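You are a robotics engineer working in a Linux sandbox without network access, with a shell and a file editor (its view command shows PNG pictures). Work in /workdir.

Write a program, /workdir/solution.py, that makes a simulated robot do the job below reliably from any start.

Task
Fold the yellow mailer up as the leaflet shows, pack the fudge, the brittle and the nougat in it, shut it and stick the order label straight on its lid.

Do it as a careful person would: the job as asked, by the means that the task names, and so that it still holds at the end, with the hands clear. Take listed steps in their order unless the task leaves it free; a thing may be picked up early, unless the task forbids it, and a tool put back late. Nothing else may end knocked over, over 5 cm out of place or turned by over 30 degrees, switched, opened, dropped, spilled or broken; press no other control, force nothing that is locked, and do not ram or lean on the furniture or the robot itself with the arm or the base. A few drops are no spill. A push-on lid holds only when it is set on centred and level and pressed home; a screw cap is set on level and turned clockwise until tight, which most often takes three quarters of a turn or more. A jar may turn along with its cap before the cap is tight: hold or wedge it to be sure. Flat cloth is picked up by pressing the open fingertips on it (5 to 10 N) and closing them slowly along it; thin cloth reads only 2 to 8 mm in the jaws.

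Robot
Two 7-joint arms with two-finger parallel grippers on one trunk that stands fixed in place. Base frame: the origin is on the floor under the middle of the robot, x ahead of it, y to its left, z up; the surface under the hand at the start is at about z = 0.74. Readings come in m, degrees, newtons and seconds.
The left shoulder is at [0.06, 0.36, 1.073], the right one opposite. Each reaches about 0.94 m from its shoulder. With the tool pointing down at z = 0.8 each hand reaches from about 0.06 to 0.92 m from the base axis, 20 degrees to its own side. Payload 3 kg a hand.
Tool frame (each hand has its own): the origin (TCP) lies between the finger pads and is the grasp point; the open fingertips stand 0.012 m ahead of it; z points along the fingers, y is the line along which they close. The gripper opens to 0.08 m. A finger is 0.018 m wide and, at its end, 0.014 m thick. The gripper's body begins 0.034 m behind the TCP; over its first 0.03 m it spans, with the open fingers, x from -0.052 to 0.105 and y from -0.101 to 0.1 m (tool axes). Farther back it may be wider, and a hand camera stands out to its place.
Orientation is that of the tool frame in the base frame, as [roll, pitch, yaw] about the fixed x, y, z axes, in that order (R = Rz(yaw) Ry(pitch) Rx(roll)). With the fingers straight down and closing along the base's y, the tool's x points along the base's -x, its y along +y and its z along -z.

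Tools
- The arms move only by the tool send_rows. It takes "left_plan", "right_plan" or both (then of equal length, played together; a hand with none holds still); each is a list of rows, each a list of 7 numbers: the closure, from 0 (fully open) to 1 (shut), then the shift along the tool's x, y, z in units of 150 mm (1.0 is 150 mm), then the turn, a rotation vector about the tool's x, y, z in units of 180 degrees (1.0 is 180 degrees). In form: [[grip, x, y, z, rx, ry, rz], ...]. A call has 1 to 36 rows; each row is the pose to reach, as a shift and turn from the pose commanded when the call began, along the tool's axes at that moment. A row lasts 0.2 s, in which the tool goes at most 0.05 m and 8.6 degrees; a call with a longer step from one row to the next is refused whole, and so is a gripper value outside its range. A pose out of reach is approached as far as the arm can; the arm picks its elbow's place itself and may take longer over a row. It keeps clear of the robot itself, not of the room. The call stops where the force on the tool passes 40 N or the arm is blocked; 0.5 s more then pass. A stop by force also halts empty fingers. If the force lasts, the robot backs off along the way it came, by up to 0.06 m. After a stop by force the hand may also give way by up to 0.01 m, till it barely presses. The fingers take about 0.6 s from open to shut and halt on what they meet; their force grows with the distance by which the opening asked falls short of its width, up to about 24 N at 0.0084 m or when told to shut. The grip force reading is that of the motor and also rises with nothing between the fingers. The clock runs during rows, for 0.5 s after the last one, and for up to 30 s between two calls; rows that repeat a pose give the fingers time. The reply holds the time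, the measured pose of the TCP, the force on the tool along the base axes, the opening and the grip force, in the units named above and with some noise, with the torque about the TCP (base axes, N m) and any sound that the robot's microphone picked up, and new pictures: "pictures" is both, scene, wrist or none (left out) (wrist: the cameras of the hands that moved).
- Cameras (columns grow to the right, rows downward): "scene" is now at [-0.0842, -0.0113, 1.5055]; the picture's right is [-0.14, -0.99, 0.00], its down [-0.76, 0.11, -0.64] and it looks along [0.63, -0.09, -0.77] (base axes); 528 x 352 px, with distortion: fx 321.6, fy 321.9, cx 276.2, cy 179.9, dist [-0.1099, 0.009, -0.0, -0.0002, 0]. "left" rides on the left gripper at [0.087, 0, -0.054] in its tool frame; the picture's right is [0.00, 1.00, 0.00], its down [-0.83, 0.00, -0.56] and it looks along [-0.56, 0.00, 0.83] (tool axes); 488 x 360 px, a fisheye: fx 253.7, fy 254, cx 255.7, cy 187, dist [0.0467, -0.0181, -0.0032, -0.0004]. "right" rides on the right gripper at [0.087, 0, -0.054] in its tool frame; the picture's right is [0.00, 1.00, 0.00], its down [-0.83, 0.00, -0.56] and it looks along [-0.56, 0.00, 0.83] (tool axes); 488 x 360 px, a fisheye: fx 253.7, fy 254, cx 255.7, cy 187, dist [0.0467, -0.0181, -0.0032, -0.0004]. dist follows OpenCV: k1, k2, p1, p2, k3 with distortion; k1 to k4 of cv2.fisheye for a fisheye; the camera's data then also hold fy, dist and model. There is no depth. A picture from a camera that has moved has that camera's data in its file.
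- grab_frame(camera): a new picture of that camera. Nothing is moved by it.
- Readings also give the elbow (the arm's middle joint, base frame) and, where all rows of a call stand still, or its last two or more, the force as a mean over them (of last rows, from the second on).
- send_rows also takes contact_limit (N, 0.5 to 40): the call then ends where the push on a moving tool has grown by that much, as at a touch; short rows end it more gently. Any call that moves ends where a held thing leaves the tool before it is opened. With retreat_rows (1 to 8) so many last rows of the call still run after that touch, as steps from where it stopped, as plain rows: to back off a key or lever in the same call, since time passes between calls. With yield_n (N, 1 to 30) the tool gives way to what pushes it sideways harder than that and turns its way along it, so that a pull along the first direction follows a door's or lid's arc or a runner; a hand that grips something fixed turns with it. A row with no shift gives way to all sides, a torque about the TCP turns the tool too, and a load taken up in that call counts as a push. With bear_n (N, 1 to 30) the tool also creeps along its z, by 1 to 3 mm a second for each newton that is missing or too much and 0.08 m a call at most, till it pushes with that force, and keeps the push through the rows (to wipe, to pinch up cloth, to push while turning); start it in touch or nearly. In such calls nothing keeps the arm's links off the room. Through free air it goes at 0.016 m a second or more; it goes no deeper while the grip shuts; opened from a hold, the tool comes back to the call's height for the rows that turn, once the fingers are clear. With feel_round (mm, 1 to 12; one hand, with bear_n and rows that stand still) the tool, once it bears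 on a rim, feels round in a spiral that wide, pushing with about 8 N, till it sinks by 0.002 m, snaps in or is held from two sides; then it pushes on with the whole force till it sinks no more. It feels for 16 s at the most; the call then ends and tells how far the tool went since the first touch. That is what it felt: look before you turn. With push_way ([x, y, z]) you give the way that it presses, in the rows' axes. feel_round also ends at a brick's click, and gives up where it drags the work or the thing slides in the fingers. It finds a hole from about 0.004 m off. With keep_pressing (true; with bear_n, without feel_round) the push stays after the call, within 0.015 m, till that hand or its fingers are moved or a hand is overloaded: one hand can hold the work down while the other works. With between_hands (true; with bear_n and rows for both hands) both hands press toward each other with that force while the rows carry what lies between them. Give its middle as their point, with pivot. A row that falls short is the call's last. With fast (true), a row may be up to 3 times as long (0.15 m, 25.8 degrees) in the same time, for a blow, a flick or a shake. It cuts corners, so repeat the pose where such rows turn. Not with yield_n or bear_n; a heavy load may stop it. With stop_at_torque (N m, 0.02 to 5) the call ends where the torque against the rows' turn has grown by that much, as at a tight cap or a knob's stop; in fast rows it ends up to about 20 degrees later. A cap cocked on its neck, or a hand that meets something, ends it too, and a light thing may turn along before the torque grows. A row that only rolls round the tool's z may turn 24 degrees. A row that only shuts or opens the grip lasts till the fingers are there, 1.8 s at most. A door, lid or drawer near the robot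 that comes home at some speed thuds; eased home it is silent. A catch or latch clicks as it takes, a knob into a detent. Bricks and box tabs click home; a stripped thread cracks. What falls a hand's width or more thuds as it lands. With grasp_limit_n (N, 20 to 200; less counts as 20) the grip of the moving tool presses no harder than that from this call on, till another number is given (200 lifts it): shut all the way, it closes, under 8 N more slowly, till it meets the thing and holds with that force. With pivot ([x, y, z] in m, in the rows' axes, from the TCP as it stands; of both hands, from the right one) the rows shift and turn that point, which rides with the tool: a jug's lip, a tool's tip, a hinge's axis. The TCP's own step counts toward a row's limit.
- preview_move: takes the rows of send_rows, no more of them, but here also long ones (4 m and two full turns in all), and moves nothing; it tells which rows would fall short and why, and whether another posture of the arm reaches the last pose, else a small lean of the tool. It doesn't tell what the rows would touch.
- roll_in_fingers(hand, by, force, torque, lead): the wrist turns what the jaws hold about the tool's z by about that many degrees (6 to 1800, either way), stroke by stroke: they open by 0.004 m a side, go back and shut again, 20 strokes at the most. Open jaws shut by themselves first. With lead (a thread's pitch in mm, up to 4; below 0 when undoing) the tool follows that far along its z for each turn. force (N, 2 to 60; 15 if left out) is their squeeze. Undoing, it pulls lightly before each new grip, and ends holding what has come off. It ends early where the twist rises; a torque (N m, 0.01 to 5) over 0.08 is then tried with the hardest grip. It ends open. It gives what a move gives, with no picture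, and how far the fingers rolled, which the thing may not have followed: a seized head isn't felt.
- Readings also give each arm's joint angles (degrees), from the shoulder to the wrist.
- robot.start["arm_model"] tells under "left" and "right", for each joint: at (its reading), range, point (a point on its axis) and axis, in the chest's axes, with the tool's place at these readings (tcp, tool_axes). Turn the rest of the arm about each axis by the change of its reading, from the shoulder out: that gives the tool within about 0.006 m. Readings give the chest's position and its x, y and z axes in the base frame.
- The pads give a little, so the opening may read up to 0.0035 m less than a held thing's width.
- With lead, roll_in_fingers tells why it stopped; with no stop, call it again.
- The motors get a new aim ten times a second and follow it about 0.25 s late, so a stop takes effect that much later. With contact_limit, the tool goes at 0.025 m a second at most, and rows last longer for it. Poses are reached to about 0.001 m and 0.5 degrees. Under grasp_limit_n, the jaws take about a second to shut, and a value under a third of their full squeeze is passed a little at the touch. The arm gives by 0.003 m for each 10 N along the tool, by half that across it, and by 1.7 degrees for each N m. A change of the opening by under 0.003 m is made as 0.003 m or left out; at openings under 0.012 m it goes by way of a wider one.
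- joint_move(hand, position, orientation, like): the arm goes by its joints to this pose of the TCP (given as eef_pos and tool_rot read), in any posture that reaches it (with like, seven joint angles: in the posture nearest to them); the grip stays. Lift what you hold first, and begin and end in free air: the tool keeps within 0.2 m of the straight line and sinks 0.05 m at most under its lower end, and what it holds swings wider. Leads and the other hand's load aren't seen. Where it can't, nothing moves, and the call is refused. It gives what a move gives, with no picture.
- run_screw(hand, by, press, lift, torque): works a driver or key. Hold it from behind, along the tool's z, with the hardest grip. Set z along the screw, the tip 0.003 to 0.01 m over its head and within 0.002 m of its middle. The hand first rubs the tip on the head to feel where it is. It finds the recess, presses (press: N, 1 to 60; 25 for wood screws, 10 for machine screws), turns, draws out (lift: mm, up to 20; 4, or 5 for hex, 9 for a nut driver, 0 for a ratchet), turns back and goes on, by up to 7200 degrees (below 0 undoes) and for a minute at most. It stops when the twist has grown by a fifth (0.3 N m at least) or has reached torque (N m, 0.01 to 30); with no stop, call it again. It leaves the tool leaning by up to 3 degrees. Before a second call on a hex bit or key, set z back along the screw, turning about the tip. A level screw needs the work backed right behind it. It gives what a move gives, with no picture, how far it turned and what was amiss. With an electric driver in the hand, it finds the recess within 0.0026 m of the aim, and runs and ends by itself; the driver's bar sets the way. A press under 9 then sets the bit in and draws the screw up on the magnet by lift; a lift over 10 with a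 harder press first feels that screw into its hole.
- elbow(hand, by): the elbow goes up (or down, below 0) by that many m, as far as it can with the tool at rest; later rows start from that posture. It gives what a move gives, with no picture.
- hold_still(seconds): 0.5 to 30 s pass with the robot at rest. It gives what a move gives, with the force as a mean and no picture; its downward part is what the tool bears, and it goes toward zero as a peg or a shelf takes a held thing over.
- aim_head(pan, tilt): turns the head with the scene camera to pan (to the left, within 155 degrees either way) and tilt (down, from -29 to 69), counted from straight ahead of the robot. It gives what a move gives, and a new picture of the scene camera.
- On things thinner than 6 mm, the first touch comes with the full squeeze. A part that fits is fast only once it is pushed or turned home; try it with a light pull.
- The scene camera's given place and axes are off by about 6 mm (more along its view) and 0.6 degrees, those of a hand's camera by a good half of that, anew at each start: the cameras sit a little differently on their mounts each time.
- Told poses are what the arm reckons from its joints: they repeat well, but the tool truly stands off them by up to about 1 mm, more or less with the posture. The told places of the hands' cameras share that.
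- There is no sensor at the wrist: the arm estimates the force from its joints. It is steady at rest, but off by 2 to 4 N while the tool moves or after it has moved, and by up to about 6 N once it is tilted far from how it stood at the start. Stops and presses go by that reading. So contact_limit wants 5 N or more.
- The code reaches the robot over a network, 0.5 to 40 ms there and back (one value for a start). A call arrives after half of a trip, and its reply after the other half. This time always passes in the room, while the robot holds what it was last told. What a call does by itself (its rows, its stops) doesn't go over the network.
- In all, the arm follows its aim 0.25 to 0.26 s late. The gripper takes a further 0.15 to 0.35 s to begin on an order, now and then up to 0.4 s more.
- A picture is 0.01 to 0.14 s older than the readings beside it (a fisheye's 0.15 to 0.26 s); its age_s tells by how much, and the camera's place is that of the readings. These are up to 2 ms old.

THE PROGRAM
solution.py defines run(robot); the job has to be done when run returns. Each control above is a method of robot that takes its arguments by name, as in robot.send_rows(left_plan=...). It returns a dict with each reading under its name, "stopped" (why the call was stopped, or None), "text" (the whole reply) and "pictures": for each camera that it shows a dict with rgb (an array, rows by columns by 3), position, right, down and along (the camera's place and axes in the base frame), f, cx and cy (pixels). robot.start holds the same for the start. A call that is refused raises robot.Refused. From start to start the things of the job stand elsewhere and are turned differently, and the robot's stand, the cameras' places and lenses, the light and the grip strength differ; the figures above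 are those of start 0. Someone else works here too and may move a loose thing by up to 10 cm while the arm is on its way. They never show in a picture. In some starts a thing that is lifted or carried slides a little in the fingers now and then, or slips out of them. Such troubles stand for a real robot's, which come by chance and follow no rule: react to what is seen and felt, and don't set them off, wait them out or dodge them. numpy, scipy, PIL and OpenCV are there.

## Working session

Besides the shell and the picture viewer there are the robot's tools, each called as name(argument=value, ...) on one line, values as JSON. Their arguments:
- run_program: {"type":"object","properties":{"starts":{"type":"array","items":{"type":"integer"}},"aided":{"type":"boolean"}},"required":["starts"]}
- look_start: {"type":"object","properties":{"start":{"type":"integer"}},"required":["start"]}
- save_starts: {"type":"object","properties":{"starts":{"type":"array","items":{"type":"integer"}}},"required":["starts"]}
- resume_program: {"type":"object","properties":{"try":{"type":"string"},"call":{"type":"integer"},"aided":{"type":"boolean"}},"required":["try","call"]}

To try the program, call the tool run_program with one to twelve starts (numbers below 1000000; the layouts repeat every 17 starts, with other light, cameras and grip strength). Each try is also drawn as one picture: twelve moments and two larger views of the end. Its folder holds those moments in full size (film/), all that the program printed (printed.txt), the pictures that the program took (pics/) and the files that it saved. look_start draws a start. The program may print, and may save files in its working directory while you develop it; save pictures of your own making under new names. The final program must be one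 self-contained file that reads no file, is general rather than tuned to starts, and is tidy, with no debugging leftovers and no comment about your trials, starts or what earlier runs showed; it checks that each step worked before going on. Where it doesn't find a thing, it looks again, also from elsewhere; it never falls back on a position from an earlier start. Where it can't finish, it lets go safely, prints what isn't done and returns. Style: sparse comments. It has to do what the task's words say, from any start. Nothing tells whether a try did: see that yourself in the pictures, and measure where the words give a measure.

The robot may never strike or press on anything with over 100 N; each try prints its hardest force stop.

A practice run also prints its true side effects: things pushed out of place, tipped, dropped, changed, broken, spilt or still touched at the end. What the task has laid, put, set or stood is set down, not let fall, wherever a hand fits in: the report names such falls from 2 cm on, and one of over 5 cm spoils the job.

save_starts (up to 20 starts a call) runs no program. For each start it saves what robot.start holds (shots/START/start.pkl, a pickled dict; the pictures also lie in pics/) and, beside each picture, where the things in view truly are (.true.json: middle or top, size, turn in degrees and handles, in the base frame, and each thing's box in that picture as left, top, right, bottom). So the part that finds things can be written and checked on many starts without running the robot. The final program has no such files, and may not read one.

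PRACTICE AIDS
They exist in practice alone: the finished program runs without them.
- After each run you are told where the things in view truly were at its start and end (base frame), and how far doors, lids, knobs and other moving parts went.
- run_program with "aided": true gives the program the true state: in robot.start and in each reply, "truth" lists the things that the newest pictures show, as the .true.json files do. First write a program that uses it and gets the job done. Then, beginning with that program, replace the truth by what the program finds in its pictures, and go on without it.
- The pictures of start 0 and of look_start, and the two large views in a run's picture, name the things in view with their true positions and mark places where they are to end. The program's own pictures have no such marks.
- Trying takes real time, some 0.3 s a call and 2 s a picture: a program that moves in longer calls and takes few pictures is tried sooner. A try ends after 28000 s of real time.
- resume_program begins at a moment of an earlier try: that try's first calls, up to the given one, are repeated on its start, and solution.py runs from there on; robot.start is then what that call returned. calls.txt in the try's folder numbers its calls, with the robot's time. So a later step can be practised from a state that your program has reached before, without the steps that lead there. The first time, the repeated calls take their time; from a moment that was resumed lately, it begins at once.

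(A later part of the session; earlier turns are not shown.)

```bash
cd /workdir; cat src/a_motion.py src/c_fold.py
```

```text
"""Folds the mailer, packs the three sweets, shuts it and labels it. Lengths in mm, angles in degrees."""
import re
from contextlib import suppress

import cv2
import numpy as np
from scipy import ndimage
from scipy.spatial import KDTree
from scipy.spatial.transform import Rotation

HANDS = ('left', 'right')
OTHER = {'left': 'right', 'right': 'left'}
HAND = {-1: 'left', 1: 'right'}
SIDE = {'left': -1, 'right': 1}
SHOULDER = {'left': np.array([60, 360, 1073]), 'right': np.array([60, -360, 1073])}
TABLE = 740
TIP = 12.2
FLIP = np.diag([1., -1., -1.])


class Failed(Exception):
    """The job can't go on."""


class Blocked(Exception):
    """A move was cut short."""


def sin(a):
    return np.sin(np.radians(a))


def cos(a):
    return np.cos(np.radians(a))


def wrap(a, span=360):
    return (a + span / 2) % span - span / 2


def heading(v):
    return np.degrees(np.arctan2(v[1], v[0]))


def turn(vector):
    return cv2.Rodrigues(np.radians(np.asarray(vector, float)))[0]


def spin(a):
    return turn((0, 0, a))


def tilt(lean):
    return turn((-lean[1], lean[0], 0))


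def arc(a0, a1, by=8):
    return np.linspace(a0, a1, int(np.ceil(abs(a1 - a0) / by)) + 1)


class Pose:
    """A TCP place, the hand camera's bearing, the way the hand leans, and the jaws' opening."""

    def __init__(self, p, az, lean=(0, 0), gap=None):
        self.p, self.az, self.lean, self.gap = np.array(p, float), az, np.array(lean, float), gap

    @staticmethod
    def of(p, R, gap):
        up = -R[:, 2]
        lean = up[:2] / max(np.hypot(*up[:2]), 1e-9) * np.degrees(np.arccos(min(1, up[2])))
        return Pose(p, heading(tilt(lean).T @ R[:, 0]), lean, gap)

    @property
    def R(self):
        return tilt(self.lean) @ spin(self.az) @ FLIP

    def but(self, shift=(0, 0, 0), **changes):
        return Pose(**{**vars(self), 'p': self.p + shift, **changes})


class Frame:
    """Level axes u, v, h with their origin on the table; with side = -1 the u axis is mirrored."""

    def __init__(self, origin, yaw, side=1):
        self.o, self.yaw, self.side = np.array(origin, float), wrap(yaw), side
        self.R = spin(yaw) * (side, 1, 1)

    def world(self, p):
        return self.o + np.asarray(p, float) @ self.R.T

    def local(self, p):
        return (np.asarray(p, float) - self.o) @ self.R

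    def sub(self, u, v, yaw=0):
        return Frame(self.world((u, v, 0)), self.yaw + self.side * yaw, self.side)

    def half(self, side):
        return Frame(self.o, self.yaw, side)

    def pose(self, p, az, lean=(0, 0), gap=None, at=(0, 0)):
        """The pose that puts the point `at` of the fingertips' end plane on p."""
        tcp = np.array(p, float) - tilt(lean) @ (at[0], at[1], -TIP)
        return Pose(self.world(tcp), self.yaw + (az if self.side > 0 else 180 - az), self.R[:2, :2] @ lean, gap)


ROOM = Frame((0, 0, TABLE), 0)


def wrist_turn(hand, p, az):
    """How far the last joint stands from the middle of its range."""
    out = p - SHOULDER[hand]
    return wrap(az - np.degrees(np.arctan2(out[..., 1], out[..., 0])) + 135 * SIDE[hand])


class Rehearsal:
    """Stands in for the arms and only notes the poses."""

    def __init__(self, aim=()):
        self.aim, self.steps, self.clicks = dict(aim), [], 0

    def play(self, ways, **options):
        for i in range(max(map(len, ways.values()))):
            self.aim.update({hand: way[min(i, len(way) - 1)] for hand, way in ways.items()})
            self.steps.append(dict(self.aim))

    def go(self, hand, *way, **options):
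        return self.play({hand: way}, **options)

    def wait(self, seconds):
        pass

    def holds(self, hand, low, high):
        pass


class Arms(Rehearsal):
    def __init__(self, robot):
        super().__init__()
        self.robot, self.reply = robot, robot.start
        self.aim = {hand: self.measured(hand) for hand in HANDS}

    def note(self, reply):
        self.reply = reply
        self.clicks += sum(line.count('click') for line in reply['text'].splitlines() if 'heard' in line)

    def twist(self, hand):
        return abs(self.reply[hand + '_joint angles'][2])

    def gap(self, hand):
        return 1000 * self.reply[hand + '_finger_gap']

    def measured(self, hand):
        R = Rotation.from_euler('xyz', self.reply[hand + '_tool_rot'], degrees=True).as_matrix()
        return Pose.of(1000 * np.array(self.reply[hand + '_eef_pos']), R, self.gap(hand))

    def rows(self, hand, poses):
        p, R = self.aim[hand].p, self.aim[hand].R
        return [[float(np.clip(1 - q.gap / 80, 0, 1)), *map(float, (q.p - p) @ R / 150),
                 *map(float, Rotation.from_matrix(R.T @ q.R).as_rotvec() / np.pi)] for q in poses]

    def interpolate(self, ways, step, swing):
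        last = {hand: self.aim[hand] for hand in ways}
        paths = {hand: [] for hand in ways}
        for i in range(max(map(len, ways.values()))):
            legs, n = {}, 1
            for hand, way in ways.items():
                a, b = last[hand], way[min(i, len(way) - 1)]
                b = b.but(gap=a.gap if b.gap is None else b.gap)
                swung = wrist_turn(hand, b.p, b.az) - wrist_turn(hand, a.p, a.az)
                b.az = a.az + swung + wrap(b.az - a.az - swung)
                angle = abs(b.az - a.az) + np.linalg.norm(b.lean - a.lean)
                n = max(n, int(np.ceil(max(np.linalg.norm(b.p - a.p) / step, angle / swing) - 1e-6)))
                legs[hand], last[hand] = (a, b), b
            for hand, (a, b) in legs.items():
                paths[hand] += [Pose(a.p + t * (b.p - a.p), a.az + t * (b.az - a.az), a.lean + t * (b.lean - a.lean),
                                     a.gap + t * (b.gap - a.gap)) for t in np.arange(1, n + 1) / n]
        return paths

    def play(self, ways, step=45, swing=8.3, patience=0, **options):
        """Moves each hand through its poses, in step with the other, and goes on after so many stops by force."""
        while len(next(iter(ways.values()))):
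            paths = self.interpolate(ways, step, swing)
            turned = np.max([[abs(q.az - path[0].az) for q in path] for path in paths.values()], 0)
            size = int(np.argmax(np.r_[turned[:36] > 130, True]))
            self.note(self.robot.send_rows(**{hand + '_plan': self.rows(hand, path[:size]) for hand, path in paths.items()}, **options))
            stopped, text = self.reply['stopped'] or '', self.reply['text']
            if re.search(r'row \d+', stopped):
                size = min(size, int(re.search(r'row (\d+)', stopped)[1]))
            self.aim.update({hand: path[size - 1] for hand, path in paths.items()})
            off = max(np.linalg.norm(self.measured(hand).p - self.aim[hand].p) for hand in paths)
            if stopped or 'as far as the arm can' in text and off > 3:
                for hand in HANDS if stopped else paths:
                    self.aim[hand] = self.measured(hand).but(gap=self.aim[hand].gap)
                rep(self, 'STOP ' + stopped + ' off %.0f' % off)
                if stopped and 'left the tool' not in stopped:
                    patience, size = patience - 1, size - 1
                if patience < 0 or off > (25 if stopped else 15):
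                    raise Blocked(stopped or 'out of reach')
            ways = {hand: path[size:] for hand, path in paths.items()}

    def unwind(self, hand, pose):
        """Goes to the pose by the joints, with the elbow up and the wrist untwisted."""
        like = [float(SIDE[hand] * heading(pose.p - SHOULDER[hand])), -35, 0, 145, 0, 70, 0]
        with suppress(self.robot.Refused):
            self.note(self.robot.joint_move(hand=hand, position=(pose.p / 1000).tolist(), like=like,
                                            orientation=Rotation.from_matrix(pose.R).as_euler('xyz', degrees=True).tolist()))
            self.aim[hand] = self.measured(hand).but(gap=self.aim[hand].gap); rep(self, '== unwound')

    def raise_elbow(self, hand):
        with suppress(self.robot.Refused):
            self.note(self.robot.elbow(hand=hand, by=0.3))
            rep(self, '== elbow')

    def wait(self, seconds):
        self.note(self.robot.hold_still(seconds=seconds))

    def holds(self, hand, low, high):
        if self.gap(hand) > high:
            self.wait(1)
        if not low <= self.gap(hand) <= high:
            raise Blocked('missed the grip')


def shove(a, B, goal):
    """Slides the flat mailer to the goal under both hands' fingertips, which slip by about a third of their way."""
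    start, end = (F.world((0, 48, 0)) for F in (B, goal))

    def at(t, h):
        middle, turned = start + (1.5 * t - 0.25) * (end - start), 1.5 * (t - 0.5) * wrap(goal.yaw - B.yaw)
        return {hand: Frame(middle, turned - 90 * SIDE[hand]).pose((112, 0, CARD + h), 0, (10, 0), 0, at=(8.75, 0)) for hand in HANDS}
    for stations, step in (([(0, 70), (0, 5)], 45), ([(0, -5)], 1.6), ([(t, -5) for t in np.linspace(0, 1, 6)], 10), ([(1, 70)], 45)):
        a.play({hand: [at(*station)[hand] for station in stations] for hand in HANDS}, step=step, patience=2); rep(a, 'shove')


def corner(H, v, h, yaw=20):
    """An upright hand, camera outward and turned by yaw, whose leading fingertip corner is at (0, v, h)."""
    return H.pose((0, v, h), yaw - 90, (0, 0), 0, at=(0, 8.75 * cos(yaw) + 13.3 * abs(sin(yaw))))


def behind(H, length, t, lean=15, bite=12, push=1):
    """The hand whose fingertips reach `bite` past the edge of a panel that stands at the angle t on the crease H."""
    v, h = -(length - push) * cos(t) - 1.4 * sin(t), length * sin(t) + 1.4 - 1.4 * cos(t)
    pitch = min(np.interp(t, (85, 130), (lean, 24)), 15 + 0.45 * max(h - bite * (sin(t) if t > 90 else 1), 0))
    along = max(t, 90 - pitch)
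    bite = min(bite, (h - 1.5 - 17.5 * sin(pitch)) / sin(along))
    return H.pose((0, v + bite * cos(along), h - bite * sin(along)), -90, (0, -pitch), 40, at=(0, 8.75))


def crack(a, hand, H, length, holder, top, by, preload):
    """Lifts a flat panel by friction on its edge, far enough for the crease to take a set."""
    other, H2 = OTHER[hand], H.sub(0, 2)
    a.play({hand: [corner(H, -length - 7, h) for h in (80, 7)], other: [holder(H2).but((0, 0, h)) for h in (80, 7)]})
    a.go(hand, corner(H, -length - 7, -0.4), corner(H, -length + 2, -0.4), step=2.2, patience=2)
    a.go(other, holder(H2).but((0, 0, -7)), step=1.6, patience=3); rep(a, 'hold')

    def on(t, r):
        return corner(H2, -r * cos(t), r * sin(t) - 0.4)
    a.go(hand, on(0, length - preload), step=2, patience=1); rep(a, 'pre')
    with suppress(Blocked):
        a.go(hand, *[on(t, length - np.interp(t, (0, 20), (preload, 3))) for t in arc(0, top, by)[1:]]); rep(a, 'top')
    a.wait(1)
    a.go(hand, on(top * 0.9, length - 2), on(top * 0.8, length + 2), *[on(t, length + 14) for t in arc(top * 0.7, top * 0.4)], step=15)


def front_holder(H):
    return H.pose((0, 96, CARD), 90, (0, 18), 70, at=(0, 8.75))


def back_holder(H):
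    return H.pose((0, 76, CARD), 90, (0, -4), 70, at=(0, -8.75))


def crack_front(a, B, hand):
    crack(a, hand, B.sub(-25, -58.9), 58.4, front_holder, 45, 2.5, 3)


def crack_back(a, B, hand):
    crack(a, hand, B.sub(0, 58.9, 180), 226.6, back_holder, 36, 1.3, 2)


def reach_under(a, hand, holder, way, depth=7):
    """Holds the floor down, unless the other hand does so already, and brings the hand to the lifted edge."""
    other = OTHER[hand]
    if other not in a.aim or np.linalg.norm(a.aim[other].p - holder.p) > 25:
        a.play({hand: [way[0].but((0, 0, 80))], other: [holder.but((0, 0, h)) for h in (80, 7)]})
    a.go(other, holder.but((0, 0, -depth)), step=1.6, patience=3); rep(a, 'hold')
    a.go(hand, way[0].but((0, 0, 5)), step=15)
    a.go(hand, way[0], step=2.5, patience=1)
    a.go(hand, *way[1:], step=6, patience=1)


def raise_front(a, B, hand, start=16):
    H, length = B.sub(-25, -58.9), 58.4
    start = np.clip(start, 16, 100)
    reach_under(a, hand, front_holder(H), [behind(H, length + 13, start), behind(H, length, start)]); rep(a, 'in')
    a.go(hand, *[behind(H, length, t) for t in arc(start, 135, 5)[1:]]); rep(a, 'f135')
    a.go(hand, *[behind(H, length, t, bite=14).but((0, 0, -np.interp(t, (134, 153), (0, 7)))) for t in arc(136, 154, 2)], step=2)
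    a.wait(8); rep(a, 'held')
    a.go(hand, *[behind(H, length + 3, t) for t in arc(145, 75)], behind(H, length + 50, 65))
    a.go(OTHER[hand], front_holder(H).but((0, 0, 110)))


def under_lid(B, t, push=2):
    return behind(B.sub(0, 58.9, 180), 226.6, t, lean=35, bite=22, push=push)


def raise_back(a, B, hand, start=4):
    """Raises back wall and lid by the flap's edge as far as the holding hand allows."""
    start, holder = np.clip(start, 4, 60), back_holder(B.sub(0, 58.9, 180))
    reach_under(a, hand, holder, [under_lid(B, start, -10), under_lid(B, start)]); rep(a, 'in')
    a.play({hand: [under_lid(B, t) for t in np.r_[arc(4, 30, 2), arc(33, 60, 3), arc(64, 84, 4)] if t > start],
            OTHER[hand]: [a.aim[OTHER[hand]]]}, patience=2); rep(a, 'b84')
    a.wait(2)
    a.go(hand, *[under_lid(B, t, -2) for t in arc(76, 26, 6)], under_lid(B, 22, -40)); rep(a, 'rest')
    a.go(OTHER[hand], holder.but((0, 0, 90)))


def fold_back(a, B, hand, side, start=26, top=153):
    """With the other hand on a side strip, folds the back wall well past upright."""
    H, start = B.sub(0, 58.9, 180), np.clip(start, 10, 100)
    holder = H.pose((side * 190, 59, CARD), 90 - 90 * side, (side * 15, 0), 70, at=(side * 8.75, 0))

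    def low(t):
        return behind(H, 59.5, t, lean=24, bite=15).but((0, 0, -np.interp(t, (134, 153), (0, 7))))
    reach_under(a, hand, holder, [under_lid(B, start - 8, -30).but(H.R @ (0, -30, 0)), under_lid(B, start)], 5); rep(a, 'in')
    a.go(hand, *[under_lid(B, t) for t in arc(start, 125, 5)[1:]]); rep(a, 'b125')
    a.go(hand, behind(H, 226.6, 125, lean=24, bite=22, push=2), low(125), step=15); rep(a, 'slid')
    a.go(hand, *map(low, arc(125, 146, 2)), step=2.5); rep(a, 'over')
    for t in arc(150, top, 4):
        a.wait(3)
        a.go(hand, low(t), step=1.5); rep(a, 'more')
    a.wait(8); rep(a, 'held')
    away = low(115).but(H.R @ (0, -80, 10))
    a.go(hand, *map(low, arc(top, 118, 5)), away, step=8)
    a.play({hand: [away.but(H.R @ (0, -20, 130))], OTHER[hand]: [holder.but((0, 0, 100))]})


def clamp(B, side, h=32, gap=0, back=0):
    """The pinch on the front wall, near its end."""
    return B.half(side).pose((74, -58.9 - back, h), 0, (8, 0), gap)


def pinch_front(a, B, hand, side, press=3):
    a.go(hand, clamp(B, side, 80, 40, 55), clamp(B, side, 70, 40, 4), clamp(B, side, 32, 40, 4))
    a.go(hand, clamp(B, side, 32, 14), *[clamp(B, side)] * 3)
    a.holds(hand, 1.2, 5)
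    if press:
        a.go(hand, clamp(B, side, 32 - press), step=2)


def release(a, B, hand):
    eased = a.aim[hand].but((0, 0, 3))
    above = eased.but((*eased.lean * 0.7, 40), gap=36)
    a.go(hand, eased, *[eased.but(gap=36)] * 3, above, above.but(B.R @ (0, -45, 20)))


BACK_EAR = np.array([(-55, 44, 30, 15, 32, -3, 78), (-25, 46, 30, 15, 32, -3, 78), (0, 48, 32, 13, 30, 0, 78),
                     (30, 48, 30, -5, 28, 0, 72), (60, 46, 35, -45, 24, -13, 56), (100, 36, 38, -75, 14, -15, 40),
                     (135, 36, 38, -84, 8, -12, 28)]).T


def ear_pose(S, k, t, r, h, az, lean, gap):
    """One fingertip behind an ear (k = 1 front, -1 back) that stands at the angle t, at r from its crease."""
    along, push = np.array([cos(t), k * sin(t)]), np.array([-sin(t), k * cos(t)])
    x, y = np.array([cos(az), sin(az)]), np.array([-sin(az), cos(az)])
    p = np.array([94.9, -k * 58.9]) + r * along - (8.75 * abs(push @ x) + 6.65 * abs(push @ y) + 1.4) * push
    return S.pose((*(p - 8 * sin(np.array(lean))), h), az, lean, gap, at=y * (gap / 2 + 6.65))


def back_ear(a, B, side):
    S, hand = B.half(side), HAND[side]

    def at(t):
        r, h, az, out, fore, gap = (np.interp(t, BACK_EAR[0], column) for column in BACK_EAR[1:])
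        return ear_pose(S, -1, t, r, h, az, (out, fore), gap)
    a.go(hand, at(-55).but(S.R @ (50, 0, 70)), at(-55).but(S.R @ (30, 0, 10)), *map(at, arc(-55, 135))); rep(a, 'be135')
    a.wait(3)
    a.go(hand, *map(at, arc(125, 70, 12)), at(70).but(S.R @ (10, -10, 50)))


def front_ear(a, B, side):
    def at(t):
        return ear_pose(B.half(side), 1, t, 30, 37, 0, (0, 0), 76)
    a.go(HAND[side], at(-50).but((0, 0, 50)), *map(at, arc(-50, 145, 10))); rep(a, 'fe145')
    a.wait(3)
    a.go(HAND[side], *map(at, arc(130, 60, 12)), at(60).but((0, 0, 60)))


def strip_pose(S, t, push=2):
    """Shut fingers that carry the edge of the straight side strip at the angle t."""
    lean, az, bite = np.interp(t, (10, 30, 60, 95), (20, 25, 20, 5)), np.interp(t, (35, 75), (0, -90)), np.interp(t, (10, 35), (14, 17))
    edge = (98.3, 1.4) + (123.7 - push) * np.array([cos(t), sin(t)]) + 1.4 * np.array([sin(t), -cos(t)])
    along = max(t, 90 - lean)
    u, h = edge - bite * np.array([cos(along), sin(along)])
    return S.pose((u, np.interp(t, (45, 92), (-5, -22)), h), az, (lean, 0), 0, at=(-8.75 * abs(cos(az)) - 13.3 * abs(sin(az)), 0))


def astride(S, u, h, gap, roll=0):
    return S.pose((u, -22, h), -90, (roll, -8), gap)


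def raise_side(a, B, side):
    """The holding hand tips the blank so that the other gets under the side strip, stands it up and turns it over."""
    S, hand, other = B.half(side), HAND[side], HAND[-side]
    held = a.aim[other]
    tipped = held.but(S.R @ (-7.2, 0, 7.9), lean=S.R[:2, :2] @ (-17, 0))

    def over(k, gap=56):
        u, h = (98.3, 1.4) + sum(r * np.array([cos(t), sin(t)]) for r, t in ((59.1, 91), (6.7, 91 + k / 2), (46, 91 + k), (1.4, 1 + k)))
        return S.pose((u, -22, h), -90, (0, 0), gap, at=(-13.3 - 28, 0))
    outside = strip_pose(S, 10, -20)
    a.go(hand, outside.but((0, 0, 80)))
    a.go(other, tipped, step=3, swing=3); rep(a, 'rolled')
    a.go(hand, outside.but((0, 0, 8)))
    a.go(hand, outside, step=2.5)
    a.go(hand, strip_pose(S, 10), step=6); rep(a, 'under')
    a.go(other, held.but((0, 0, 4)), step=3, swing=2)
    a.go(other, held, step=1.5); rep(a, 'lowered')
    a.go(hand, *[strip_pose(S, t) for t in np.r_[arc(13, 45, 3), arc(50, 92, 5)]]); rep(a, 's92')
    a.go(hand, *[over(35, gap) for gap in (0, 14, 28, 42, 56, 56, 56)]); rep(a, 'open')
    a.go(hand, *map(over, arc(35, 80, 6)[1:]), astride(S, 86, 53, 56), step=8); rep(a, 'flat')
    a.go(hand, *[astride(S, 81, 52, 44)] * 2, step=5); rep(a, 'astride')


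def regain_side(a, B, side, start):
    """Gets astride a side strip that is half folded, and stands it up again."""
    S, hand = B.half(side), HAND[side]

    def at(t):
        return astride(S, 98.3 - 20 * sin(t) + 45 * cos(t), 20 * cos(t) + 45 * sin(t), 56, min(90 - t, 28))
    a.go(hand, at(start).but(S.R @ (35, 0, 75)), at(start).but(S.R @ (10, 0, 20)))
    a.go(hand, *map(at, arc(start, 90, 5)), astride(S, 81, 47, 44), step=6); rep(a, 'regained')


def stand_side(a, B, side, folds):
    if folds['top', side] + folds['inner', side] > 50:
        regain_side(a, B, side, np.clip(folds['outer', side], 35, 80))
    else:
        raise_side(a, B, side)


def latch(a, B, side):
    """Squeezes the inner wall to the outer one under the palm, which drives its tabs into the slots as the jaws open."""
    S, hand, clicks = B.half(side), HAND[side], a.clicks
    a.go(hand, astride(S, 82, 22, 42, -7), step=6); rep(a, 'down')
    a.go(hand, *[astride(S, 100.5 - gap / 2, 22, gap, -7) for gap in (35, 28, 21, 14, 14)]); rep(a, 'near')
    for h in (18.5, 17, 20, 18, 16):
        a.go(hand, *[astride(S, 94, 22, 14, -3)] * 2, astride(S, 94, h, 14, -3), step=2); rep(a, 'palm')
        a.go(hand, *[astride(S, 95, h, 0, -3)] * 6); rep(a, 'shut')
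        a.go(hand, astride(S, 95, 12, 0, -3), step=1.6, patience=1); rep(a, 'pressed')
        a.go(hand, *[astride(S, 95, 12, 20, -3)] * 5, patience=1); rep(a, 'opened')
        a.go(hand, astride(S, 95, 9, 20), step=1.6, patience=1); rep(a, 'home')
        a.go(hand, astride(S, 95, 22, 20), step=5)
        if a.clicks >= clicks + 2:
            break
    a.go(hand, astride(S, 93, 90, 30))


def first_side(a, B, side, folds):
    """While the first wall latches, the holding hand props the back wall upright by the far wing."""
    other = HAND[-side]

    def prop(v, out=0):
        return B.half(-side).pose((122 + out, v, 130), 0, (30, 0), 0, at=(0, -13.3))
    stand_side(a, B, side, folds)
    release(a, B, other)
    a.go(other, prop(-60, 70), prop(115, 70), prop(115))
    a.go(other, *[prop(46 - 70 * sin(folds['lid']))] * 2, step=8); rep(a, 'poked')
    latch(a, B, side)
    a.go(other, prop(80), prop(80, 70), prop(-40, 70))


def second_side(a, B, side, folds):
    stand_side(a, B, side, folds)
    latch(a, B, side)
```

```bash
cd /workdir; cat src/f_job.py src/g_steps.py
```

```text
HIGH = TABLE + 265
ASIDE = {hand: Pose((400, -480 * SIDE[hand], 1030), 180, gap=80) for hand in HANDS}
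REST = {hand: Pose((400, -330 * SIDE[hand], 1040), -110 * SIDE[hand]) for hand in HANDS}


def span(name, low, high):
    return [{name: t} for t in arc(low, high, 7)]


def distances(places, points):
    return KDTree(points[:, :2]).query(places[:, :2])[0]


def apart(A, B):
    return np.linalg.norm(A.o - B.o) + 2.5 * abs(wrap(A.yaw - B.yaw))


class Cell:
    """The arms and cameras, and what they have found out about the table."""

    def __init__(self, robot):
        self.robot, self.arms = robot, Arms(robot)
        self.mounts = {camera: np.zeros(7) for camera in ('scene', *HANDS)}
        self.box = self.table = self.label = self.holder = None
        self.sweets = {}

    def views(self, *cameras):
        self.arms.wait(0.5)
        return [View(self.robot.grab_frame(camera=camera)['pictures'][camera], self.mounts[camera]) for camera in cameras]

    def station(self, hand):
        x, y, _ = self.box.frame.o if self.box else (500, 0, 0)
        return Pose((np.clip(x, 430, 590), y - 230 * SIDE[hand], HIGH), -90 * SIDE[hand], gap=80)

    def travel(self, targets, direct=False):
        """Takes hands up and apart, turns them where they have room, and brings them down on their targets."""
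        a, ways = self.arms, {}

        def above(hand, pose, other):
            spread = max(0, 260 - SIDE[hand] * (other.p[1] - pose.p[1])) / len(targets)
            return [pose.but((0, 0, np.clip(HIGH - pose.p[2], 0, 40))),
                    Pose((pose.p[0], pose.p[1] - SIDE[hand] * spread, max(pose.p[2], HIGH)), pose.az, gap=pose.gap)]
        for hand, target in targets.items():
            now, other = a.aim[hand], OTHER[hand]
            if np.linalg.norm(now.p - target.p) < 40 and np.trace(now.R.T @ target.R) > 2.9:
                ways[hand] = [now] * 5 + [target]
                continue
            near, over = above(hand, target, targets.get(other, a.aim[other]))
            turn_at = over if direct or abs(wrap(target.az - now.az)) < 30 else over.but(p=self.station(hand).p)
            ways[hand] = [*above(hand, now, a.aim[other]), turn_at, over, near, target]
        for i, options in ((0, {}), (2, dict(step=90, swing=20, fast=True)), (4, {})):
            moving = {hand: way[i:i + 2] for hand, way in ways.items()
                      if any(np.linalg.norm(q.p - a.aim[hand].p) + abs(wrap(q.az - a.aim[hand].az)) > 0.1 for q in way[i:i + 2])}
            if moving:
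                a.play(moving, **options)

    def withdraw(self):
        """Lets go of whatever the fingers hold, draws both hands back and gives the arms their plain posture."""
        a, self.holder = self.arms, None
        for hand in HANDS:
            for _ in range(3):
                with suppress(Blocked):
                    pose = a.aim[hand]
                    if pose.p[2] < HIGH - 10:
                        pose = pose.but((0, 0, 3), gap=np.clip(a.gap(hand) + 10, 22, 80))
                        a.go(hand, *[pose] * 4, pose.but(-50 * pose.R[:, 2]), pose.but((0, 0, 60) - 70 * pose.R[:, 2]), step=12)
                    break
        for hand in HANDS:
            with suppress(Blocked):
                self.travel({hand: REST[hand].but(az=a.aim[hand].az, gap=80)})
            a.unwind(hand, REST[hand])
            a.raise_elbow(hand)

    def straighten(self, hands):
        """Brings elbows that have drifted to the side back up."""
        a = self.arms
        hands = [hand for hand in hands if a.twist(hand) > 28]
        self.travel({hand: REST[hand].but(gap=a.aim[hand].gap) for hand in hands})
        for hand in hands:
            a.raise_elbow(hand)
            if a.twist(hand) > 28:
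                a.unwind(hand, REST[hand])
                a.raise_elbow(hand)

    def let_go(self):
        if self.holder:
            hand, self.holder = self.holder, None
            release(self.arms, self.box.frame, hand)

    def persist(self, action, *arguments, tries=3):
        """Plays the action anew, from free hands, when it is cut short."""
        for _ in range(tries - 1):
            try:
                return action(*arguments)
            except Blocked as trouble:
                log('BLOCKED', trouble)
                self.withdraw()
        return action(*arguments)

    def watch(self, *guesses):
        def action():
            self.travel({hand: self.station(hand) for hand in HANDS if hand != self.holder})
            self.look(*guesses)
        self.persist(action)

    def look(self, *guesses, cameras=('scene', *HANDS)):
        """Finds the mailer anew. Each guess lists the states that some of its creases may be in."""
        views = self.views(*cameras)
        box, share = track(views, self.box, guesses)
        box, share = seen(self, views, guesses, box, share)
        if share < 0.5:
            raise Blocked('the mailer is not in sight')
        self.box = box

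    def perform(self, gesture, *arguments):
        """Brings the hands to where a gesture begins, makes sure that the mailer is still there, and plays it."""
        for n in range(4):
            B, rehearsal = self.box.frame, Rehearsal({self.holder: self.arms.aim[self.holder]} if self.holder else {})
            gesture(rehearsal, B, *arguments)
            firsts = {hand: next(step[hand] for step in rehearsal.steps if hand in step) for hand in rehearsal.aim if hand != self.holder}
            idle = {hand: self.station(hand) for hand in HANDS if hand != self.holder and hand not in firsts}
            self.travel({hand: pose for hand, pose in idle.items() if self.arms.aim[hand].p[2] < HIGH - 5})
            self.straighten([] if n else firsts)
            self.travel(firsts)
            if not self.holder:
                self.look(cameras=('scene', *firsts))
            if apart(B, self.box.frame) > 40:
                raise Blocked('the mailer has been moved')
            if apart(B, self.box.frame) < 10:
                rep(self.arms, '== ' + gesture.__name__ + str(arguments))
                return gesture(self.arms, self.box.frame, *arguments)
        raise Blocked('the mailer does not lie still')

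    def survey(self):
        """Finds the flat mailer, calibrates the cameras on it and maps the table."""
        for pan in (None, 0, 20, -20):
            self.travel(ASIDE, direct=True)
            if pan is not None:
                self.robot.aim_head(pan=pan, tilt=52)
            scene, = views = self.views('scene')
            self.box = find_blank(scene)
            if not self.box:
                continue
            x, y, _ = self.box.frame.world((0, 48, 0))
            for dx, dy, z, az, lean in ((-100, 150, 980, 170, 0), (0, 140, 1010, 0, -25), (0, 150, 960, 90, 0)):
                self.arms.play({hand: [Pose((np.clip(x, 480, 560) + dx, y - dy * SIDE[hand], z), -az * SIDE[hand], (lean, 0))]
                                for hand in HANDS}, step=90, swing=20, fast=True)
                views += self.views(*HANDS)
            self.box, share = calibrate(views, self.box)
            self.table = Table(scene, self.box)
            self.label = find_label(scene, self.table.open)
            surveyed(self, views, share)
            if share > 0.85 and self.label:
                self.table.add_feeder(self.label)
                self.note_sweets([scene])
                return
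        raise Failed('the mailer and the label feeder were not both found')

    def outside(self, points):
        u, v, _ = np.moveaxis(self.box.frame.local(points), -1, 0)
        return self.table.open(points) & ((abs(u) > 100) | (abs(v) > 62))

    def note_sweets(self, views, names=SWEETS):
        for name in names:
            for view in views:
                found = find_sweet(view, name, self.outside)
                if found:
                    self.sweets[name] = found
                    break

    def locate(self, name):
        """Finds a sweet with the head camera, else with the left hand's from round the mailer."""
        for x, y in ((None, None), (400, 480), (480, 330), (680, 330), (480, 0), (650, 0)):
            if x:
                self.travel({'left': Pose((x, y, HIGH + 25), 180, gap=80), 'right': ASIDE['right']})
            self.sweets.pop(name, None)
            self.note_sweets(self.views('scene', 'left'), [name])
            if name in self.sweets:
                return
        raise Failed(f'the {name} is not to be found')

    def grips(self, name):
        """The ways to take a sweet, best first: cost, the hand's bearing and the width between the jaws."""
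        F, ways = self.sweets[name], []
        card = np.vstack([face[0] for face in self.box.faces()])
        card = card[card[:, 2] > TABLE + 8]
        others = [G for other, G in self.sweets.items() if other != name]
        for turned in (0, 90, 180, 270):
            az, width = F.yaw + turned, SWEETS[name][2] if turned % 180 else 40
            pose = sweet_grip(F, az, 7, min(width + 26, 80))
            cost = Sweep(lambda a, _: a.go('left', pose.but(-F.o * (1, 1, 0)))).cost(self.table, F.o[None], 0, wanted=12, rim=0)[0]
            points = hand_points(pose)
            if len(card):
                cost += excess(-np.linalg.norm(points[:, None] - card, axis=2).min(), -30, 6)
            for G in others:
                cost += excess(-np.max(abs(G.local(points[-4:])[:, :2]) - (37, 20), 1).min(), -4, 2)
            ways.append((cost + 6 * (width > 40) + abs(wrist_turn('left', F.o, az)) / 300, az, width))
        return sorted(ways)

    def take(self, name):
        """Looks at the sweet from right above it and picks it up. Returns the hand's bearing and the width held."""
        a = self.arms
        self.straighten(['left'])
        self.locate(name)
        for _ in range(5):
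            F, (_, az, width) = self.sweets[name], self.grips(name)[0]
            hover = sweet_grip(F, az, 100, 80)
            if np.linalg.norm(a.aim['left'].p - hover.p) < 60 and abs(wrap(a.aim['left'].az - az)) < 45:
                a.go('left', hover)
            else:
                self.travel({'left': hover})
            view, = self.views('left')
            found = find_sweet(view, name, self.outside, ROOM.sub(*F.o[:2]), 130)
            sighted(self, name, view, found)
            if not found:
                self.locate(name)
                continue
            self.sweets[name] = found
            if np.linalg.norm(found.o - F.o) < 12 and abs(wrap(found.yaw - F.yaw, 180)) < 20:
                az += wrap(found.yaw - az, 90)
                pick(a, found, 'left', az, width)
                return az, width
        raise Blocked(f'the {name} does not lie still')

    def set_aside(self, name, taken, az, width):
        """Sets the held sweet down where it is clear of the points taken and easy to pick up again."""
        here, places = self.sweets[name], spots(ROOM, np.arange(300, 760, 15), np.arange(100, 760, 15)).reshape(-1, 3)
        others = np.array([G.o for other, G in self.sweets.items() if other != name] + [(0, 0, 0)])
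        reach = np.linalg.norm((places - SHOULDER['left'])[:, :2], axis=1)
        cost = (excess(-distances(places, taken), -130, 20) + excess(-distances(places, others), -110, 8) +
                excess(-self.table.room('edge', places), -55, 6) + excess(-self.table.room('leaflet', places), -140, 12) +
                excess(reach, 650, 20) + excess(-reach, -290, 20) + excess(-places[:, 1], -430, 120) +
                np.linalg.norm(places - here.o, axis=1) / 300)
        there = Frame(places[cost.argmin()], here.yaw)
        set_down(self.arms, there, 'left', az, width)
        self.sweets[name] = there

    def clear(self, taken):
        """Moves the sweets that lie near any of these points."""
        self.note_sweets(self.views('scene'), list(self.sweets))
        for name in sorted(self.sweets, key=lambda name: -self.sweets[name].o[1]):
            outline = self.sweets[name].world([(u, v, 0) for u in (-37, 0, 37) for v in (-20, 20)])
            if distances(outline, taken).min() < 28:
                self.let_go()
                self.set_aside(name, taken, *self.take(name))

    def move_mailer(self, key, frames):
        self.let_go()
        if key:
            hand, side = key
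            self.travel({OTHER[hand]: ASIDE[OTHER[hand]]})
            self.perform(pinch_front, hand, side, 0)
            self.arms.go(hand, *[clamp(F, side) for F in frames[1:]], step=20, swing=6); rep(self.arms, 'dragged')
            self.box = self.box.but(frames[-1])
            release(self.arms, self.box.frame, hand)
            return self.watch()
        while frames:
            last = max([0] + [i for i, F in enumerate(frames) if apart(F, frames[0]) < 125 and abs(wrap(F.yaw - frames[0].yaw)) < 31])
            self.perform(shove, frames[last])
            self.box, frames = self.box.but(frames[last]), frames[last + 1:]
            self.watch()

    def bring(self, goals):
        """Moves the mailer to where one of the goals has room, clears the sweets from there and returns the goal's key."""
        def costs(frame):
            return {key: goal.cost_at(self.table, frame) for key, goal in goals.items()}
        enough = 1.5
        for _ in range(3):
            if min(costs(self.box.frame).values()) < enough:
                break
            holds = {None: Sweep(lambda a, B: None, self.box.folds)} if self.box.folds['front'] < 60 else {
                (hand, side): Sweep(lambda a, B: a.go(hand, clamp(B, side)), self.box.folds) for hand in HANDS for side in (1, -1)}
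            hold, frames = plan_drag(self.table, self.box, goals.values(), holds)
            ends = costs(frames[-1])
            enough = min(ends.values()) + 2
            planned(self, hold, frames, ends, min(costs(self.box.frame).values()))
            if min(costs(self.box.frame).values()) > enough:
                self.clear(np.vstack([holds[hold].low_points(F) for F in frames] + [goals[min(ends, key=ends.get)].low_points(frames[-1])]))
                self.move_mailer(hold, frames)
        key = min(goals, key=costs(self.box.frame).get)
        self.clear(goals[key].low_points(self.box.frame))
        return key

    def hold(self, gesture, *arguments, hand):
        if self.holder != hand:
            self.let_go()
            self.perform(gesture, *arguments)
            self.holder = hand


LABEL_PLACE = 24, 0
STRIP = ('outer', 'top', 'inner')


def ears(wall, t):
    return {(wall + ' ear', side): t for side in (1, -1)}


def strip(side, *angles):
    return dict(zip([(name, side) for name in STRIP], angles))


def edge_angle(folds):
    """How steeply the flap's edge stands over the back wall's crease."""
    angles = np.cumsum([folds[name] for name in ('back', 'lid', 'flap')])
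    return heading([(59.5, 114.3, 52.8) @ f(angles) for f in (cos, sin)])


def lid_lean(folds):
    return folds['back'] + folds['lid'] - 90


def wall_gestures(hand, side):
    def play(a, B):
        crack_front(a, B, OTHER[hand])
        raise_front(a, B, OTHER[hand])
        crack_back(a, B, hand)
        raise_back(a, B, hand)
        fold_back(a, B, hand, side)
    return Sweep(play, {'front': 0}, 90 + 90 * SIDE[hand], 16)


def side_gestures(side, folds):
    def play(a, B):
        pinch_front(a, B, HAND[-side], -side)
        for gesture in (back_ear, front_ear, lean_lid):
            gesture(a, B, side)
        (first_side if side > 0 else second_side)(a, B, side, {**folds, **strip(side, 0, 0, 0)})
    return Sweep(play, folds, -90, 4)


def lid_gestures(folds):
    def play(a, B):
        for side in (1, -1):
            pinch_side(a, B, -side)
            turn_wing(a, B, side)
            squeeze_wing(a, B, side)
        bend_flap(a, B, 1)
        shut_lid(a, B, 1)
        lay_label(a, B.sub(*LABEL_PLACE))
    return Sweep(play, folds, -90, 4)


class Job(Cell):
    def until(self, done, attempt, *guesses, tries=4):
        """Repeats the attempt until the mailer is seen to be as it should."""
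        for n in range(tries):
            if done(self.box.folds):
                return
            try:
                attempt(self.box.folds, n)
            except Blocked as trouble:
                log('BLOCKED', trouble)
                self.withdraw()
            self.watch(*guesses)
        if not done(self.box.folds):
            raise Failed('the card does not stay folded')

    def place_for_walls(self):
        return self.bring({(hand, side): wall_gestures(hand, side) for hand in HANDS for side in (1, -1)})

    def fold_front_wall(self):
        def attempt(folds, n):
            hand = OTHER[self.place_for_walls()[0]]
            if folds['front'] < 10:
                self.perform(crack_front, hand)
                raise_front(self.arms, self.box.frame, hand)
            else:
                self.perform(raise_front, hand, folds['front'])
        self.until(lambda folds: folds['front'] > 75, attempt,
                   [{'front': t, **ears('front', -26 * (t > 80))} for t in arc(0, 98, 7)])

    def fold_back_wall(self):
        tops = iter((153, 157, 160, 160, 160, 160))

        def attempt(folds, n):
            (hand, side), edge = self.place_for_walls(), edge_angle(folds)
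            if edge > 18:
                self.perform(fold_back, hand, side, edge - 6, next(tops))
            elif edge > 4:
                self.perform(raise_back, hand, edge)
            else:
                self.perform(crack_back, hand)
                raise_back(self.arms, self.box.frame, hand)
        self.until(lambda folds: folds['back'] > 76, attempt,
                   [{'back': t, 'lid': 6 * (t > 10), **ears('back', -20 * (t > 78))} for t in arc(0, 98, 3.5)], tries=6)

    def place(self, goal):
        self.persist(lambda: (self.watch(), self.bring({None: goal})))

    def fold_side_walls(self):
        for side in (1, -1):
            self.place(side_gestures(side, self.box.folds))
            self.fold_side(side)
        self.let_go()
        self.place(lid_gestures(self.box.folds))

    def fold_side(self, side):
        def hold():
            self.hold(pinch_front, HAND[-side], -side, hand=HAND[-side])

        def lean_back(limit):
            def attempt(folds, n):
                hold()
                self.perform(lean_lid, side, lid_lean(folds), 27 + 6 * n)
            self.until(lambda folds: lid_lean(folds) < limit, attempt, span('lid', -21, 14))

        def turn_in(name, gesture, *guesses):
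            def attempt(folds, n):
                hold()
                self.perform(gesture, side)
            self.until(lambda folds: folds[name, side] > 50, attempt, span((name, side), -28, 91), *guesses)

        def wall(folds, n):
            hold()
            self.perform(first_side if side > 0 else second_side, side, folds)
            if side > 0:
                self.holder = None
            if self.arms.clicks == clicks:
                self.arms.wait(20)
        if side < 0:
            lean_back(2)
        turn_in('back ear', back_ear, span('back', 70, 91))
        turn_in('front ear', front_ear)
        lean_back(3)
        latched = {**strip(side, 90, 90, 90), 'front': 90, 'back': 90, ('front ear', side): 90, ('back ear', side): 90}
        clicks = self.arms.clicks
        self.until(lambda folds: folds['outer', side] > 80 and self.arms.clicks > clicks, wall,
                   [{**self.box.folds, **folds} for folds in (latched, *[strip(side, t, k, k) for t in arc(0, 70, 10) for k in (0, 25, 50)])])

    def pack(self, name, u):
        for _ in range(5):
            try:
                self.travel({'right': self.station('right')})
                self.look()
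                az, width = self.take(name)
                if width > 40:
                    self.set_aside(name, self.box.frame.o[None], az, width)
                    continue
                put_in(self.arms, self.box.frame, 'left', u)
                del self.sweets[name]
                packed(self, name)
                return
            except Blocked as trouble:
                log('BLOCKED', trouble)
                self.withdraw()
        raise Failed(f'the {name} keeps slipping away')

    def pack_sweets(self):
        for name, u in zip(SWEETS, (43, -43, 0)):
            self.pack(name, u)

    def shut(self):
        for side in (-1, 1):
            def wing(folds, n):
                self.hold(pinch_side, -side, hand=HAND[-side])
                if folds['wing', side] < 45:
                    self.perform(turn_wing, side, lid_lean(folds), max(folds['wing', side], 0))
                self.perform(squeeze_wing, side)
            self.until(lambda folds: folds['wing', side] > 80, wing, span(('wing', side), 0, 105), span('lid', -21, 14))

        def flap(folds, n):
            self.hold(pinch_side, -1, hand='left')
            self.perform(bend_flap, 1, lid_lean(folds), folds['flap'])

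        def lid(folds, n):
            if folds['lid'] > 68:
                self.perform(press_lid, 1, min(folds['lid'], 86) - 4)
            else:
                self.hold(pinch_side, -1, hand='left')
                self.perform(shut_lid, 1, lid_lean(folds))
                self.holder = None
        self.until(lambda folds: folds['flap'] > 45, flap, [{'lid': t, 'flap': k} for t in arc(-28, 7, 7) for k in arc(0, 84, 12)])
        self.until(lambda folds: folds['lid'] > 86, lid, [{'lid': t, 'flap': 88 if t > 70 else 60} for t in arc(-21, 91, 7)])

    def sight_label(self, frame, h):
        """The label's frame as the right hand's camera sees it from over this place, or None."""
        for _ in range(2):
            self.travel({'right': frame.pose((0, -20, h + 55), -90, gap=80)})
            view, = self.views('right')
            found, share = fit_label(view, frame, h)
            labelled(self, view, found, share)
            if share > 0.75:
                return found
            frame = found

    def stick_label(self):
        for n in range(4):
            try:
                self.travel(ASIDE)
                self.look()
                scene, = self.views('scene')
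                F = self.sight_label(find_label(scene, self.table.open) or self.label, FEEDER)
                if not F:
                    continue
                self.perform(lambda a, _: peel(a, F, 'right'))
                self.look()
                self.perform(lambda a, B: lay_label(a, B.sub(*LABEL_PLACE)))
                self.watch()
                F = self.sight_label(self.box.frame.sub(*LABEL_PLACE), 60)
                if F:
                    self.perform(lambda a, _: smooth_label(a, F, 'right'))
                    return
            except Blocked as trouble:
                log('BLOCKED', trouble)
                self.withdraw()
        raise Failed('the label was not seen on the lid')


def run(robot):
    job = Job(Spy(robot))
    steps = [('find the things', job.survey), ('fold the front wall', job.fold_front_wall),
             ('fold the back wall', job.fold_back_wall), ('fold the side walls', job.fold_side_walls),
             ('pack the sweets', job.pack_sweets), ('shut the mailer', job.shut), ('stick the label on', job.stick_label)]
    steps = staged(job, steps)
    try:
        while steps:
            steps[0][1]()
            steps.pop(0)
    except (Failed, Blocked, robot.Refused) as trouble:
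        print(f'Not done ({trouble}):', ', '.join(name for name, _ in steps)); log(traceback.format_exc())
    with suppress(Blocked, robot.Refused):
        job.withdraw()
        job.travel(ASIDE)
```

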